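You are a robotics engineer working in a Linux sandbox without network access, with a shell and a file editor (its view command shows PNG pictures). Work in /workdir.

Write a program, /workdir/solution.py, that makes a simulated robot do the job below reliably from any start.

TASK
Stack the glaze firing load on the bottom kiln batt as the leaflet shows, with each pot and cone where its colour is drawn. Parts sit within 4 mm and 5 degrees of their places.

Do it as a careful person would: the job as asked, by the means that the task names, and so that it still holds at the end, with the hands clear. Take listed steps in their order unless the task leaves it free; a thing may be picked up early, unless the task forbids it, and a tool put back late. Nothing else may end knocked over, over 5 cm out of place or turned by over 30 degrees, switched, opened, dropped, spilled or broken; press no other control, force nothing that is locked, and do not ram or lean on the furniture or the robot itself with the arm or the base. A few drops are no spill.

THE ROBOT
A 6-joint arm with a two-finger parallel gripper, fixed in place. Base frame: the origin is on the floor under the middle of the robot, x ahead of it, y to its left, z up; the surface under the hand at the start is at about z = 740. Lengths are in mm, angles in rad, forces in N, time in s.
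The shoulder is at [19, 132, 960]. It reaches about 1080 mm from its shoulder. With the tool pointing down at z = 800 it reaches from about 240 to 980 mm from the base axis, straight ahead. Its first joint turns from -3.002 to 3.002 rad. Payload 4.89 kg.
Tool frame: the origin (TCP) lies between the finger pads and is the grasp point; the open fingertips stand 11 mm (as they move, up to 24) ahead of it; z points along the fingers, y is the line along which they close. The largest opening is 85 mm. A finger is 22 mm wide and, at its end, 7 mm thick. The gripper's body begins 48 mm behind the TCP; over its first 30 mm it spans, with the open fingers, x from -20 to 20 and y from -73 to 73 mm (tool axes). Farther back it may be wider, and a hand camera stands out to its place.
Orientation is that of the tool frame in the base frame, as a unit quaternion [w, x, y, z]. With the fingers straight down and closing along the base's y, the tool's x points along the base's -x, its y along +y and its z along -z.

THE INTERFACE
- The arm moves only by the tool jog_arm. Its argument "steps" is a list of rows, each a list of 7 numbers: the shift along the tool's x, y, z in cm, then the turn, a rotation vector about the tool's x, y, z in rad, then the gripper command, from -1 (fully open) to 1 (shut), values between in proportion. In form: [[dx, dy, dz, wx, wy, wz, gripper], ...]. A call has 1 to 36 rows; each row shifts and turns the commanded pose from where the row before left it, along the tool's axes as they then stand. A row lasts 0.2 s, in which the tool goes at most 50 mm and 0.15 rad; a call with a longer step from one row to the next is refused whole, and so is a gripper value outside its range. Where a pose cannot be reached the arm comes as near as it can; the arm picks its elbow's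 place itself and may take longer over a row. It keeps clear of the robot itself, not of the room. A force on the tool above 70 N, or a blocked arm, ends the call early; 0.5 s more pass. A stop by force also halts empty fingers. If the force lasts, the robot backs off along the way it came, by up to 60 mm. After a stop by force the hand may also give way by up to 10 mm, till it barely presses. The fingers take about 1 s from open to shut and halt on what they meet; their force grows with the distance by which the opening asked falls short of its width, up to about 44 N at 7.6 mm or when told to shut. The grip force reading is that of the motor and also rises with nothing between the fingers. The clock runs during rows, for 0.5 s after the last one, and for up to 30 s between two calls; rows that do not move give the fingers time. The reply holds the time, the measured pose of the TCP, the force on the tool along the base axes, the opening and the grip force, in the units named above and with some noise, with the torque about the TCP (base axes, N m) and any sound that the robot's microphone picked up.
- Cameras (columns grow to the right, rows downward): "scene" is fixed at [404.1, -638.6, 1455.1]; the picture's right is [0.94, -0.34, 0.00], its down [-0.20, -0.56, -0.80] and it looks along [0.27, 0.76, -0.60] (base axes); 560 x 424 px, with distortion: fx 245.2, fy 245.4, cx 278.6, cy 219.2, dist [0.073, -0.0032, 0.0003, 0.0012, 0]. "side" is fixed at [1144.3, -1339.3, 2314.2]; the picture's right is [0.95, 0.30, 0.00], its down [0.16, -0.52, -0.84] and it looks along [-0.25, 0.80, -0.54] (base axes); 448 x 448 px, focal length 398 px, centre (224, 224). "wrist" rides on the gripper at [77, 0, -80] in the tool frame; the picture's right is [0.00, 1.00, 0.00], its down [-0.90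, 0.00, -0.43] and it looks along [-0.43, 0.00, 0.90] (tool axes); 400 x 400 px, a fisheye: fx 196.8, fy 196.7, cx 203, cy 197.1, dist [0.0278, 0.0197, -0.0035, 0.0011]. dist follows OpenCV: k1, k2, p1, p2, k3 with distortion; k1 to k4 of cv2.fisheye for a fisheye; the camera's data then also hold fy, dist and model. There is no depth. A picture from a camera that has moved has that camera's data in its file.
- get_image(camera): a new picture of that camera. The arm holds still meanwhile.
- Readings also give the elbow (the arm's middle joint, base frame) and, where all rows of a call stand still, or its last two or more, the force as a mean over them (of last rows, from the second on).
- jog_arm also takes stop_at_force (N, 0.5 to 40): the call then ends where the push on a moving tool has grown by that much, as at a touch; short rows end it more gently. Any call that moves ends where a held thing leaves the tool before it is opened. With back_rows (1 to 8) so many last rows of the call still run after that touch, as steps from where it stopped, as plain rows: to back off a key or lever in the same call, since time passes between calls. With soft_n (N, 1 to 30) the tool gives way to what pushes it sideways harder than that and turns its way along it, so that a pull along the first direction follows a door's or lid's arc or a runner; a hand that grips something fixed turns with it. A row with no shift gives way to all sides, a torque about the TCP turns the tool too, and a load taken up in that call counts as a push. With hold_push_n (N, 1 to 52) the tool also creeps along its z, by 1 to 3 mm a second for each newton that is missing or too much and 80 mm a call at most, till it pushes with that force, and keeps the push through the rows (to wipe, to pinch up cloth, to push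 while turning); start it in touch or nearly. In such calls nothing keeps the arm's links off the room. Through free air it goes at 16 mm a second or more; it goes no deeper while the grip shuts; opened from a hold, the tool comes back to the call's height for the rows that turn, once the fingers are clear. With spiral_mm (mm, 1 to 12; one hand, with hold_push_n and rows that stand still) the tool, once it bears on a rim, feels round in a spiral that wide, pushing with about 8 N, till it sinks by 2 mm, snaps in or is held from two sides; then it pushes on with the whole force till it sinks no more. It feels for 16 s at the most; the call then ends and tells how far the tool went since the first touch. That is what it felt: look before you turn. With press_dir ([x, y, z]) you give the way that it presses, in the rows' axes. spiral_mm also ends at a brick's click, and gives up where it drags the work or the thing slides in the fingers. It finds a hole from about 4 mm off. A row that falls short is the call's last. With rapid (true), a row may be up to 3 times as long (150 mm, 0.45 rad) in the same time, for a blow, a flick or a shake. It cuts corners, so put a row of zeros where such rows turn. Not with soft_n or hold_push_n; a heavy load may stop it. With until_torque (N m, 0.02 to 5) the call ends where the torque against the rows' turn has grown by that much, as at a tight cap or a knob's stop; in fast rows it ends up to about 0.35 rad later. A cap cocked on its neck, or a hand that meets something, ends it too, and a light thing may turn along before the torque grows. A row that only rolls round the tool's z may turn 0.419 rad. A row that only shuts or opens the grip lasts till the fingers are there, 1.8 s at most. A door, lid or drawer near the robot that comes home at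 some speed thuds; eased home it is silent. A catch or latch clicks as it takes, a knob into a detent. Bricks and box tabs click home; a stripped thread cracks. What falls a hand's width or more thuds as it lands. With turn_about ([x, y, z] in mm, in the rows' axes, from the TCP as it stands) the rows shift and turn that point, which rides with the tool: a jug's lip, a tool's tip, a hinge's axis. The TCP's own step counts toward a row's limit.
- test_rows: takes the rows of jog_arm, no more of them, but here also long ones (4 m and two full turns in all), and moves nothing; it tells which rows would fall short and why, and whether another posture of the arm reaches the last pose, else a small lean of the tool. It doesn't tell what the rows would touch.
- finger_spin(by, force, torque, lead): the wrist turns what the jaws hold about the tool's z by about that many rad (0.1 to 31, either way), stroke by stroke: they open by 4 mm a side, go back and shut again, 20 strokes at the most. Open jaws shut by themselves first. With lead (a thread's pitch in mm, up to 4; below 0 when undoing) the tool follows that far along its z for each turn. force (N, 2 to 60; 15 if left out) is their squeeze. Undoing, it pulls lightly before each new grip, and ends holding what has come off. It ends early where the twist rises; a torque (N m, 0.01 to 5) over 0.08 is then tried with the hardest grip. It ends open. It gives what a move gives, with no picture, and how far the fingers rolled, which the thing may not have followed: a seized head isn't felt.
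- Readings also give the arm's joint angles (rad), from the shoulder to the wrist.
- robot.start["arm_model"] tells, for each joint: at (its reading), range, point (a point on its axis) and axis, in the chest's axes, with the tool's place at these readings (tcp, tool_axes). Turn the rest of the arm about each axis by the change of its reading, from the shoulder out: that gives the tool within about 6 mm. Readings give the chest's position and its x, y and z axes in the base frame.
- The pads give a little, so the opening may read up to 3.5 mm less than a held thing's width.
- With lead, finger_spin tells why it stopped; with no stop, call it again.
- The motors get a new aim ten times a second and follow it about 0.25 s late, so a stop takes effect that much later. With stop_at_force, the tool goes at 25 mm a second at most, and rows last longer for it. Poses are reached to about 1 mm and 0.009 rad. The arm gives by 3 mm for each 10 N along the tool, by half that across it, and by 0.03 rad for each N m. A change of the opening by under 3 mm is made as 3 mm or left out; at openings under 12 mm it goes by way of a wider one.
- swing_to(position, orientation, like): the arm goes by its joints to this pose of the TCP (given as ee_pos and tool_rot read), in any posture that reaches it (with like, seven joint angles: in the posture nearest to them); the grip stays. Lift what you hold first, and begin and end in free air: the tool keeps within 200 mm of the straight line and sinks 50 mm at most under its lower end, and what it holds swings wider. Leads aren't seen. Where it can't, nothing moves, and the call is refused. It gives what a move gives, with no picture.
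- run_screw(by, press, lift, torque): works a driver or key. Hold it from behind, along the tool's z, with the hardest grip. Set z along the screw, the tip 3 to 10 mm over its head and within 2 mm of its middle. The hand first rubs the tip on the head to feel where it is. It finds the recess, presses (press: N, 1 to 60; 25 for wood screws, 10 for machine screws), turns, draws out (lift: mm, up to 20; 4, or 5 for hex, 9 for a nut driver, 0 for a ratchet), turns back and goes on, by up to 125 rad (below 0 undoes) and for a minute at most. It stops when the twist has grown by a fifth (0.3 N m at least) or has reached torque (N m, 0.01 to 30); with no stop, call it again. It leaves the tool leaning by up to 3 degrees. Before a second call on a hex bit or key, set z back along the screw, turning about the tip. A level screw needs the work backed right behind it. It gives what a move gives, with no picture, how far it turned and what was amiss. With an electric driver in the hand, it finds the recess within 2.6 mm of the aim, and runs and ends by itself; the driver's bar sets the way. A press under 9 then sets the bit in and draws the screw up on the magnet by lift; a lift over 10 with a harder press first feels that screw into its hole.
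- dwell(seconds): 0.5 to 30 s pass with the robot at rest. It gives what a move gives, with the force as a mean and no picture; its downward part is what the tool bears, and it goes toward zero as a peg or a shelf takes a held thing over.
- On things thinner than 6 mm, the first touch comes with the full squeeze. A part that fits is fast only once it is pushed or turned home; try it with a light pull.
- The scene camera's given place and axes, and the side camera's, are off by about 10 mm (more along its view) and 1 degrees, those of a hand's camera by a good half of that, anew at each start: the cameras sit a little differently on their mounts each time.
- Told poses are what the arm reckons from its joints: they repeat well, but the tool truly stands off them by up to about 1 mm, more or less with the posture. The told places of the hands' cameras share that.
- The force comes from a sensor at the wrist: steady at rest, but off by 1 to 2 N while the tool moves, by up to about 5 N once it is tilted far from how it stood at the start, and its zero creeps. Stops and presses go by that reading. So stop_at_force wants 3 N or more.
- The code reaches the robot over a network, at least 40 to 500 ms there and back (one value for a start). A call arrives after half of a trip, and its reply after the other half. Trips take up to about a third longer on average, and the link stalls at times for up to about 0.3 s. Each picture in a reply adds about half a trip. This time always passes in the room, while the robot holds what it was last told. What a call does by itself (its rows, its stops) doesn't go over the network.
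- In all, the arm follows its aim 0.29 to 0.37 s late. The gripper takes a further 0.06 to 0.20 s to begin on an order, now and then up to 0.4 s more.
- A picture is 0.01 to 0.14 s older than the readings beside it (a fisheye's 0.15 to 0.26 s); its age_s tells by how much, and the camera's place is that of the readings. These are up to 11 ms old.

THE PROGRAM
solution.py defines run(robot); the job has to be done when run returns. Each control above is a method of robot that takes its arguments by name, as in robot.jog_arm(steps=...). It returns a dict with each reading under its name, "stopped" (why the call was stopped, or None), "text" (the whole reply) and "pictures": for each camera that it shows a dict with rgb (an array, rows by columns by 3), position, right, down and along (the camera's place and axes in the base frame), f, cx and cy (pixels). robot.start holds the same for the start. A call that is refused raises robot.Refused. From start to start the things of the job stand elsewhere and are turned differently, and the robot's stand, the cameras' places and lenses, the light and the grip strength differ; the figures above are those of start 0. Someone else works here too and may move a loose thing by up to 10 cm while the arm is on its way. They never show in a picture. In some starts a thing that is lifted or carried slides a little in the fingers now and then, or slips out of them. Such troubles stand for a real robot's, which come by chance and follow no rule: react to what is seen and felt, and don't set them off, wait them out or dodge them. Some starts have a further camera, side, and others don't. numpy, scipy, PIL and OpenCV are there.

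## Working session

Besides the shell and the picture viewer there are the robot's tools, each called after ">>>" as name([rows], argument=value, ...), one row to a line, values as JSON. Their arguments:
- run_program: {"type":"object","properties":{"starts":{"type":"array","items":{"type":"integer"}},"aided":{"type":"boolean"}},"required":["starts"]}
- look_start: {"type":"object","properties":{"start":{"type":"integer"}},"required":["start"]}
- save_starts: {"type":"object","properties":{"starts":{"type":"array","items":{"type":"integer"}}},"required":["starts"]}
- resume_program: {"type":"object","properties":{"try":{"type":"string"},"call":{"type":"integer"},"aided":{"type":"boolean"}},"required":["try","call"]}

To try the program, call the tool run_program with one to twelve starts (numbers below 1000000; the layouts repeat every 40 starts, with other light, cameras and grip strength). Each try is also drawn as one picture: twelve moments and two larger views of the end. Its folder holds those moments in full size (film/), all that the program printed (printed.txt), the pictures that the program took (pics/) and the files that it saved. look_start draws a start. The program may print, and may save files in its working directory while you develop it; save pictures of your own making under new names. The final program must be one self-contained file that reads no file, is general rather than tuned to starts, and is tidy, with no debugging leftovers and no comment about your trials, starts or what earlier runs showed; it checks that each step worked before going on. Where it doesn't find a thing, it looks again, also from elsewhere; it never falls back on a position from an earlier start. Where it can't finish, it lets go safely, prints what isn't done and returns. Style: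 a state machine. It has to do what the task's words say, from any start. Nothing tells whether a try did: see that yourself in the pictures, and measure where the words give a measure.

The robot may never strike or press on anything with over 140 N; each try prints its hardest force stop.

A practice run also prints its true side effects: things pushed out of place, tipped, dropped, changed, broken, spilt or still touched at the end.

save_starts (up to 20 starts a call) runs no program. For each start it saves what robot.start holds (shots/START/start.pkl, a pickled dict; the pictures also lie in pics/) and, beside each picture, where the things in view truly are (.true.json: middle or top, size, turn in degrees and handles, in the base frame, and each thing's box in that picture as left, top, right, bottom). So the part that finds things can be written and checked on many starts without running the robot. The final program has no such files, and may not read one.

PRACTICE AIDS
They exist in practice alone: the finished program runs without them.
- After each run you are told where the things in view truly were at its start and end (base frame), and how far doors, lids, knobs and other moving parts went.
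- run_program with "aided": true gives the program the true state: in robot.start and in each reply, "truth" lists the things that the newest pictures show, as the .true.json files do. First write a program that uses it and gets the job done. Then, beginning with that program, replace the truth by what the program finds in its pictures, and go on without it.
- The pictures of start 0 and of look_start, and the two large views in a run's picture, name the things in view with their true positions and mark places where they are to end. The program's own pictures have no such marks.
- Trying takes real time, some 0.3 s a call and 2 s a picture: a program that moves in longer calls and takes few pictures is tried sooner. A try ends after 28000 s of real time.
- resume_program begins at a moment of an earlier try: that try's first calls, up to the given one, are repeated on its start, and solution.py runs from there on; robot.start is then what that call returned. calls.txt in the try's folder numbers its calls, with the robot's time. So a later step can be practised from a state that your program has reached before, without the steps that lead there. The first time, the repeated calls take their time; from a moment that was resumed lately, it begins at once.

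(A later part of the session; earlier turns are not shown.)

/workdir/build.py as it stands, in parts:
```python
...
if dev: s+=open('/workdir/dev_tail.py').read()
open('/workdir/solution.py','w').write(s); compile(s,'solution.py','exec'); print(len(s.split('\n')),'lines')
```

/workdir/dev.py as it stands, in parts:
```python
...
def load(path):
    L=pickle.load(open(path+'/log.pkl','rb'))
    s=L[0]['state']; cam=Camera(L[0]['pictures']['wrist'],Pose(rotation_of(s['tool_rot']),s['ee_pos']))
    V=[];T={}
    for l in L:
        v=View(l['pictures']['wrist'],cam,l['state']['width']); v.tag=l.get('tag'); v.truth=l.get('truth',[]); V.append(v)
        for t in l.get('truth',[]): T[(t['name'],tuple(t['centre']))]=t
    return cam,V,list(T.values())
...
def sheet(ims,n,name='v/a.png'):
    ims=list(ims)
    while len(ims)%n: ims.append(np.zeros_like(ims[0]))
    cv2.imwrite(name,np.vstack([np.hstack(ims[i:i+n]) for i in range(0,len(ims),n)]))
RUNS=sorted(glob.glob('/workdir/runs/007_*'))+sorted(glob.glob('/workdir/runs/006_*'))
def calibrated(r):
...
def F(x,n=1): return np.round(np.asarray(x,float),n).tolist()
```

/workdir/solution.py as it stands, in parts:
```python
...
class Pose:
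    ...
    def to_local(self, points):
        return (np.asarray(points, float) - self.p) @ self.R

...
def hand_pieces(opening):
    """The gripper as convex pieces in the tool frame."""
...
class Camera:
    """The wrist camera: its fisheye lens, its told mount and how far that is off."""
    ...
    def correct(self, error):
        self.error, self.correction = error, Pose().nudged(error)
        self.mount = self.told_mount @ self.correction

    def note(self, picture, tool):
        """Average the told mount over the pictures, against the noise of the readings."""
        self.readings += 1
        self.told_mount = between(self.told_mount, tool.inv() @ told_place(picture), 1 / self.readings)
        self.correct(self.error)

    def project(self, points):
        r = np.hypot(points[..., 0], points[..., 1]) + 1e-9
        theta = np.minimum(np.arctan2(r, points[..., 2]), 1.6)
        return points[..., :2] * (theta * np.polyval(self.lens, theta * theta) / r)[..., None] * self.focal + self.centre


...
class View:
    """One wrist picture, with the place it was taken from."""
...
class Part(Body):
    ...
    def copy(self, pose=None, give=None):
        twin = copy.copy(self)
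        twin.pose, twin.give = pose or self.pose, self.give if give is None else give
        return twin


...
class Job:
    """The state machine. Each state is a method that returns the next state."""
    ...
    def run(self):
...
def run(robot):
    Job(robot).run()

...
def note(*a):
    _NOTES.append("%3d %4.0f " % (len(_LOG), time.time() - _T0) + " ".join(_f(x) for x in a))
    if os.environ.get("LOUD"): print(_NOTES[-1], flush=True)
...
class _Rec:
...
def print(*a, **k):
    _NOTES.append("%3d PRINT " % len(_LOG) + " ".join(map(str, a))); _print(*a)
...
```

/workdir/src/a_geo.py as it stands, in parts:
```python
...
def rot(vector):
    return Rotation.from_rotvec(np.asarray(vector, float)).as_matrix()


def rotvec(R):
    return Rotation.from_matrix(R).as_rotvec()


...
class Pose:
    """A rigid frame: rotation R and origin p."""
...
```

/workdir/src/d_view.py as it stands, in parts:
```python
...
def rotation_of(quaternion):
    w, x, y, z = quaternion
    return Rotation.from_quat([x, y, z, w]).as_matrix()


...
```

View /workdir/v/a.png

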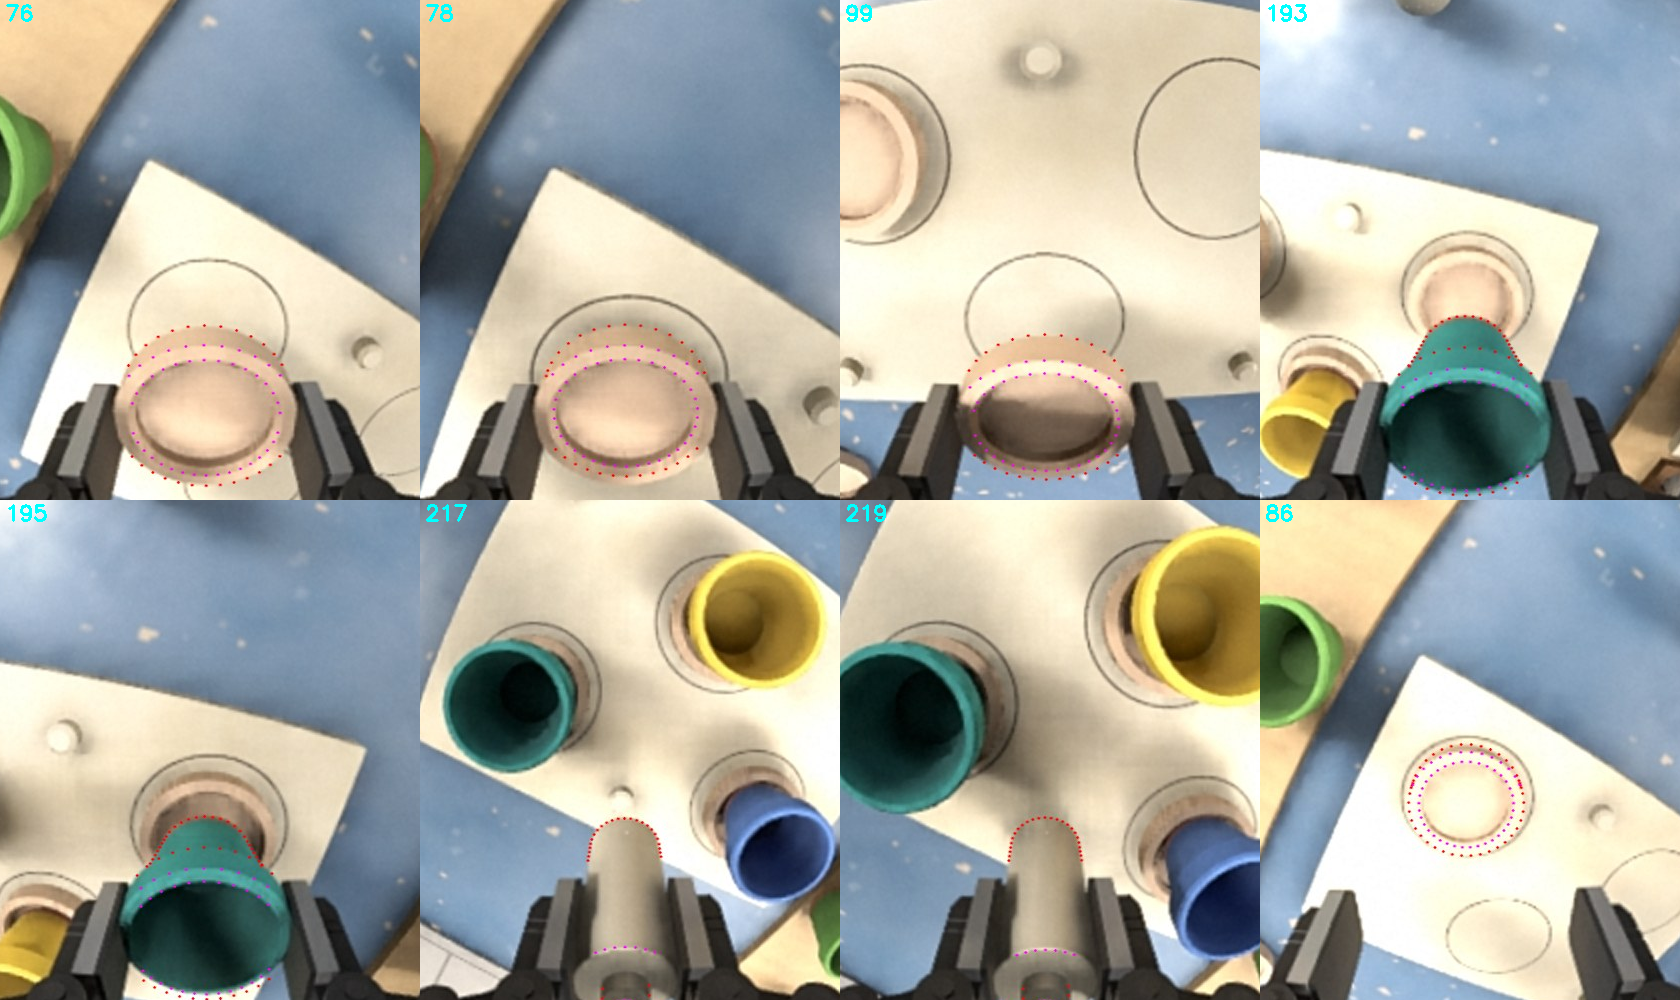

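```bash
cd /workdir; ls -l --time-style=full-iso runs/007_*/solution.py runs/007_*/log.pkl runs/008*/solution.py runs/008*/log.pkl | awk '{print $7,$9}' | cut -c1-8,19-; sed -n '63,90p' runs/008_start0/calls.txt | tr '\n' ';'; python - <<'E'
import pickle
_,L,S=pickle.load(open('runs/008_start0/log.pkl','rb'))
for i in list(range(62,88))+[104,220]:
    n,k,o=L[i]; print(i+1,n,len(k.get('steps',[])),o.get('clock'),o.get('ee_pos'),o.get('stopped'))
E
```

```text
06:24:32 runs/007_start0/log.pkl
06:19:20 runs/007_start0/solution.py
06:22:38 runs/007_start112/log.pkl
06:19:14 runs/007_start112/solution.py
06:21:35 runs/007_start82/log.pkl
06:18:18 runs/007_start82/solution.py
06:22:13 runs/007_start84/log.pkl
06:18:17 runs/007_start84/solution.py
06:22:41 runs/007_start85/log.pkl
06:19:20 runs/007_start85/solution.py
06:21:43 runs/007_start89/log.pkl
06:18:15 runs/007_start89/solution.py
06:21:32 runs/007_start95/log.pkl
06:18:17 runs/007_start95/solution.py
06:22:39 runs/007_start98/log.pkl
06:19:16 runs/007_start98/solution.py
07:28:42 runs/008_start0/log.pkl
07:15:19 runs/008_start0/solution.py
63 161.6 s jog_arm;64 163.0 s jog_arm;65 163.1 s get_image;66 165.0 s jog_arm;67 166.8 s jog_arm;68 168.4 s jog_arm;69 170.0 s jog_arm;70 171.6 s jog_arm;71 175.4 s jog_arm;72 177.3 s jog_arm;73 179.1 s jog_arm;74 181.5 s jog_arm;75 184.6 s jog_arm;76 184.7 s get_image;77 187.0 s jog_arm;78 187.1 s get_image;79 188.8 s jog_arm;80 190.4 s jog_arm;81 192.0 s jog_arm;82 194.4 s jog_arm;83 195.6 s jog_arm;84 197.3 s jog_arm;85 199.9 s jog_arm;86 200.0 s get_image;87 204.1 s jog_arm;88 205.8 s jog_arm;89 205.9 s get_image;90 207.8 s jog_arm;63 jog_arm 21 161.6 [728.5, -231.5, 842.0] None
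64 jog_arm 3 163.0 [728.5, -231.5, 842.0] None
65 get_image 0 None None None
66 jog_arm 3 165.0 [728.5, -231.5, 842.0] None
67 jog_arm 5 166.8 [729.8, -232.0, 826.3] None
68 jog_arm 4 168.4 [730.1, -231.0, 827.3] None
69 jog_arm 4 170.0 [729.4, -232.2, 827.2] None
70 jog_arm 4 171.6 [730.0, -231.2, 826.9] None
71 jog_arm 15 175.4 [730.1, -231.1, 772.1] None
72 jog_arm 3 177.3 [730.1, -231.1, 772.2] None
73 jog_arm 5 179.1 [730.0, -231.1, 789.7] None
74 jog_arm 8 181.5 [730.0, -231.2, 841.3] None
75 jog_arm 11 184.6 [748.8, -28.1, 815.7] None
76 get_image 0 None None None
77 jog_arm 7 187.0 [749.5, -26.9, 781.5] None
78 get_image 0 None None None
79 jog_arm 4 188.8 [746.5, -29.0, 785.1] None
80 jog_arm 4 190.4 [746.9, -27.9, 786.4] None
81 jog_arm 4 192.0 [747.4, -29.1, 785.9] None
82 jog_arm 8 194.4 [747.2, -28.9, 775.5] None
83 jog_arm 2 195.6 [747.2, -28.9, 775.5] None
84 jog_arm 3 197.3 [747.3, -28.8, 774.6] None
85 jog_arm 9 199.9 [747.0, -28.6, 850.1] None
86 get_image 0 None None None
87 jog_arm 13 204.1 [900.6, -318.1, 843.0] None
88 jog_arm 3 205.8 [900.6, -318.0, 843.0] None
105 jog_arm 8 236.2 [807.7, 37.7, 776.5] stopped in row 6: the force on the tool changed by as much as was asked; the commanded pose now lies on the row's line, as far along as the tool got
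221 jog_arm 15 460.6 [718.9, 31.3, 814.8] stopped in row 10: the force on the tool changed by as much as was asked; the commanded pose now lies on the row's line, as far along as the tool got
```

```bash
cd /workdir; cat > t.py <<'E'
from dev import *
st,L,S=pickle.load(open('runs/008_start0/log.pkl','rb'))
P=lambda o:Pose(rotation_of(o['tool_rot']),o['ee_pos'])
C=P(st); M=P(st)
for i,(n,k,o) in enumerate(L[:135]):
    if n!='jog_arm': continue
    A=M; C0=C
    for r in k['steps']:
        d=Pose(rot(r[3:6]),np.array(r[:3])*10); C=C@d; A=A@d
    M=P(o)
    if i>60: print(i+1,len(k['steps']),'move',F(C.p-C0.p),'vs integrated',F(M.p-C.p),F(rotvec(M.R@C.R.T)*57.3,2),'vs from measured',F(M.p-A.p),F(rotvec(M.R@A.R.T)*57.3,2),'STOP' if o['stopped'] else '')
    if o['stopped']: C=M
E
python t.py | head -44
```

```text
63 21 move [3.0, -628.7, -56.4] vs integrated [-3.4, 0.5, 2.0] [0.04, -0.06, -0.18] vs from measured [-1.4, 0.4, 0.0] [0.14, -0.09, -0.08] 
64 3 move [0.0, 0.0, 0.0] vs integrated [-3.4, 0.5, 2.0] [0.04, -0.06, -0.18] vs from measured [0.0, 0.0, 0.0] [0.0, 0.0, 0.0] 
66 3 move [0.0, 0.0, 0.0] vs integrated [-3.4, 0.5, 2.0] [0.04, -0.06, -0.18] vs from measured [0.0, 0.0, 0.0] [0.0, 0.0, 0.0] 
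67 5 move [1.3, -0.2, -15.0] vs integrated [-3.4, 0.2, 1.3] [-0.11, 0.15, -0.2] vs from measured [-0.1, -0.3, -0.7] [-0.15, 0.21, -0.01] 
68 4 move [0.1, 0.3, 0.7] vs integrated [-3.2, 1.0, 1.6] [-0.26, 0.35, -0.21] vs from measured [0.2, 0.7, 0.3] [-0.15, 0.21, -0.01] 
69 4 move [-0.2, -0.7, -0.3] vs integrated [-3.7, 0.5, 1.8] [-0.07, -0.08, -0.22] vs from measured [-0.5, -0.5, 0.2] [0.19, -0.43, -0.01] 
70 4 move [0.5, 0.5, -0.2] vs integrated [-3.5, 1.0, 1.8] [-0.22, 0.13, -0.24] vs from measured [0.1, 0.5, -0.1] [-0.15, 0.21, -0.01] 
71 15 move [0.1, 0.2, -55.0] vs integrated [-3.5, 0.9, 2.0] [-0.2, 0.02, -0.24] vs from measured [0.1, 0.1, 0.2] [0.02, -0.11, 0.0] 
72 3 move [0.0, 0.0, 0.0] vs integrated [-3.5, 0.9, 2.1] [-0.2, 0.02, -0.24] vs from measured [0.0, 0.0, 0.1] [0.0, 0.0, 0.0] 
73 5 move [-0.0, -0.1, 18.0] vs integrated [-3.6, 0.9, 1.6] [-0.22, 0.13, -0.24] vs from measured [-0.1, 0.0, -0.5] [-0.02, 0.11, -0.0] 
74 8 move [-0.1, -0.2, 52.0] vs integrated [-3.5, 1.0, 1.2] [-0.2, 0.02, -0.24] vs from measured [0.0, -0.1, -0.4] [0.02, -0.11, 0.0] 
75 11 move [17.7, 203.5, -25.6] vs integrated [-2.4, 0.7, 1.2] [0.09, -0.13, -0.32] vs from measured [0.3, -0.2, 0.7] [0.29, -0.15, -0.08] 
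77 7 move [0.4, 1.0, -34.5] vs integrated [-2.1, 0.9, 1.5] [-0.21, -0.09, -0.28] vs from measured [0.2, 0.2, 0.3] [-0.3, 0.04, 0.04] 
79 4 move [-2.5, -1.7, 4.3] vs integrated [-2.6, 0.5, 0.8] [0.12, 0.1, -0.41] vs from measured [-0.5, -0.5, -0.7] [0.33, 0.19, -0.13] 
80 4 move [0.5, 0.5, 0.7] vs integrated [-2.6, 1.1, 1.4] [-0.17, -0.03, -0.54] vs from measured [-0.1, 0.6, 0.6] [-0.29, -0.13, -0.14] 
81 4 move [0.1, -0.6, -0.6] vs integrated [-2.2, 0.5, 1.5] [-0.13, -0.05, -0.2] vs from measured [0.4, -0.6, 0.1] [0.04, -0.02, 0.34] 
82 8 move [-0.0, 0.0, -11.0] vs integrated [-2.4, 0.7, 2.1] [-0.17, 0.06, -0.31] vs from measured [-0.2, 0.2, 0.6] [-0.03, 0.11, -0.11] 
83 2 move [0.0, 0.0, 0.0] vs integrated [-2.4, 0.7, 2.1] [-0.17, 0.06, -0.31] vs from measured [0.0, 0.0, 0.0] [0.0, 0.0, 0.0] 
84 3 move [0.0, 0.0, 0.0] vs integrated [-2.3, 0.8, 1.2] [-0.17, 0.06, -0.31] vs from measured [0.1, 0.1, -0.9] [0.0, 0.0, 0.0] 
85 9 move [-0.4, 0.1, 75.2] vs integrated [-2.2, 0.9, 1.4] [-0.16, 0.14, -0.08] vs from measured [0.0, -0.1, 0.3] [0.0, 0.09, 0.23] 
87 13 move [155.4, -288.3, -7.2] vs integrated [-4.0, -0.3, 1.6] [0.14, 0.13, -0.08] vs from measured [-1.4, -1.0, -0.3] [0.3, -0.02, 0.01] 
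88 3 move [0.0, 0.0, 0.0] vs integrated [-4.0, -0.2, 1.6] [0.14, 0.13, -0.08] vs from measured [0.0, 0.1, 0.0] [0.0, 0.0, 0.0] 
90 3 move [0.0, 0.0, 0.0] vs integrated [-4.0, -0.2, 1.6] [0.14, 0.13, -0.08] vs from measured [0.0, 0.0, 0.0] [0.0, 0.0, 0.0] 
91 4 move [1.7, 0.9, -14.7] vs integrated [-3.6, -0.3, 1.2] [-0.11, 0.32, -0.21] vs from measured [0.4, -0.2, -0.4] [-0.24, 0.2, -0.13] 
92 4 move [-0.4, 0.2, 0.4] vs integrated [-3.6, -0.4, 1.4] [-0.02, -0.14, -0.32] vs from measured [-0.0, -0.1, 0.2] [0.08, -0.46, -0.11] 
93 4 move [0.0, 0.1, -0.2] vs integrated [-3.5, -0.5, 1.5] [0.16, -0.15, -0.42] vs from measured [0.1, -0.1, 0.1] [0.18, -0.01, -0.1] 
94 15 move [-0.1, -0.2, -55.0] vs integrated [-3.8, -0.5, 0.9] [0.16, -0.15, -0.42] vs from measured [-0.4, -0.2, -0.6] [0.0, 0.0, 0.0] 
95 3 move [0.0, 0.0, 0.0] vs integrated [-3.7, -0.4, 1.2] [-0.16, 0.03, -0.44] vs from measured [0.1, 0.1, 0.3] [-0.31, 0.18, -0.02] 
96 5 move [-0.0, -0.0, 18.0] vs integrated [-3.6, -0.3, 1.0] [-0.16, 0.03, -0.44] vs from measured [0.1, 0.1, -0.2] [0.0, 0.0, 0.0] 
97 8 move [-0.0, -0.1, 52.0] vs integrated [-3.3, -0.2, 0.4] [-0.16, 0.03, -0.44] vs from measured [0.3, -0.1, -0.6] [0.0, 0.0, 0.0] 
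98 15 move [-98.3, 353.6, -25.1] vs integrated [-2.2, 0.8, 0.7] [0.1, 0.02, -0.53] vs from measured [-1.6, 0.3, 1.3] [0.25, -0.02, -0.09] 
100 7 move [2.4, -0.0, -35.2] vs integrated [-1.2, 0.0, 0.7] [0.08, -0.18, -0.59] vs from measured [0.9, -0.8, -0.1] [-0.02, -0.2, -0.06] 
102 4 move [-0.9, 1.0, 0.1] vs integrated [-1.4, 0.4, 0.9] [-0.12, 0.06, -0.61] vs from measured [-0.1, 0.3, 0.3] [-0.2, 0.24, -0.02] 
103 4 move [0.2, -0.3, -0.3] vs integrated [-1.6, 0.5, 1.0] [-0.01, 0.08, -0.03] vs from measured [-0.2, 0.1, 0.1] [0.11, 0.02, 0.58] 
104 4 move [0.2, -0.1, -0.1] vs integrated [-1.9, 0.8, 1.1] [0.13, 0.11, 0.08] vs from measured [-0.2, 0.2, 0.1] [0.14, 0.03, 0.11] 
105 8 move [0.0, -0.0, -11.0] vs integrated [-1.7, 0.6, 6.1] [0.13, 0.11, 0.08] vs from measured [0.2, -0.2, 5.0] [0.0, 0.0, 0.0] STOP
106 2 move [0.0, 0.0, 0.0] vs integrated [0.0, 0.0, 0.1] [0.0, 0.0, 0.0] vs from measured [0.0, 0.0, 0.1] [0.0, 0.0, 0.0] 
107 3 move [0.0, 0.0, 0.0] vs integrated [0.1, 0.0, 0.2] [0.03, -0.0, -0.57] vs from measured [0.1, 0.0, 0.1] [0.03, -0.0, -0.57] 
108 9 move [-0.0, -0.0, 69.7] vs integrated [-0.2, 0.2, 0.2] [-0.29, 0.12, -0.48] vs from measured [-0.2, 0.2, -0.0] [-0.32, 0.12, 0.09] 
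110 18 move [135.3, -119.9, -8.0] vs integrated [-1.3, -0.5, 0.4] [-0.08, -0.13, -0.49] vs from measured [-0.1, 0.5, -0.1] [0.21, -0.25, -0.01] 
111 3 move [0.0, 0.0, 0.0] vs integrated [-1.4, -0.5, 0.5] [-0.08, -0.13, -0.49] vs from measured [-0.1, 0.0, 0.1] [0.0, 0.0, 0.0] 
113 3 move [0.0, 0.0, 0.0] vs integrated [-1.4, -0.5, 0.5] [-0.08, -0.13, -0.49] vs from measured [0.0, 0.0, 0.0] [0.0, 0.0, 0.0] 
114 5 move [1.3, -0.6, -14.6] vs integrated [-1.4, -0.4, 0.2] [-0.15, -0.31, -0.52] vs from measured [-0.1, 0.1, -0.3] [-0.07, -0.18, -0.03] 
115 4 move [0.1, -0.1, 0.3] vs integrated [-1.8, -1.3, 0.3] [-0.05, 0.0, -0.55] vs from measured [-0.3, -0.9, 0.1] [0.1, 0.31, -0.04] 
```

```bash
cd /workdir; cat > rp.py <<'E'
"""Replay a recorded try with the solution.py that made it (or the current one), stopping at a call."""
import sys,pickle,glob,os,types,importlib.util
os.environ['LOUD']=os.environ.get('LOUD','')
import numpy as np,cv2
np.set_printoptions(suppress=True,linewidth=200)
class Stop(Exception): pass
class Fake:
    class Refused(Exception): pass
    def __init__(s,start,log,upto): s.start,s.log,s.i,s.upto=start,log,0,upto
    def __getattr__(s,n):
        def f(**k):
            if s.i>=min(s.upto,len(s.log)): raise Stop
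            m,kk,o=s.log[s.i]; s.i+=1
            if m!=n: print('diverged at',s.i); raise Stop
            return o
        return f
def module(path):
    spec=importlib.util.spec_from_file_location('sol',path); m=importlib.util.module_from_spec(spec); spec.loader.exec_module(m); return m
def replay(name,upto=10**9,own=True):
    r=glob.glob('/workdir/runs/'+name)[0]; st,L,_=pickle.load(open(r+'/log.pkl','rb'))
    m=module(r+'/solution.py' if own else '/workdir/solution.py')
    job=m.Job(m._Rec(Fake(st,L,upto)))
    try: job.run()
    except Stop: pass
    return m,job,L
E
cat > t.py <<'E'
from dev import *
st,L,S=pickle.load(open('runs/008_start0/log.pkl','rb'))
P=lambda o:Pose(rotation_of(o['tool_rot']),o['ee_pos'])
cam=Camera(st['pictures']['wrist'],P(st)); V={}
for i,(n,k,o) in enumerate(L):
    if n=='jog_arm': last=o
    else: cam.note(o['pictures']['wrist'],P(last)); V[i+1]=View(o['pictures']['wrist'],cam,last['width'])
cam.correct(np.array([0.98,-1.64,9.45,-.32/57,-.1/57,.65/57])); cam.calibrated=True
ims=[]
for k in (78,149,219,86):
    v=V[k]; z=4
    im=cv2.resize((255*(v.rgb/255)**.6).astype(np.uint8)[:,:,::-1],None,fx=z,fy=z,interpolation=cv2.INTER_CUBIC).copy()
    for piece in hand_pieces(v.opening):
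        o=(cam.project(cam.mount.to_local(piece))+.5)*z-.5
        cv2.polylines(im,[cv2.convexHull(o.round().astype(np.int32))],True,(0,0,255),1)
    ims.append(im[130*z:360*z,100*z:310*z])
sheet(ims,2)
E
python t.py
```

```text
(no output)
```

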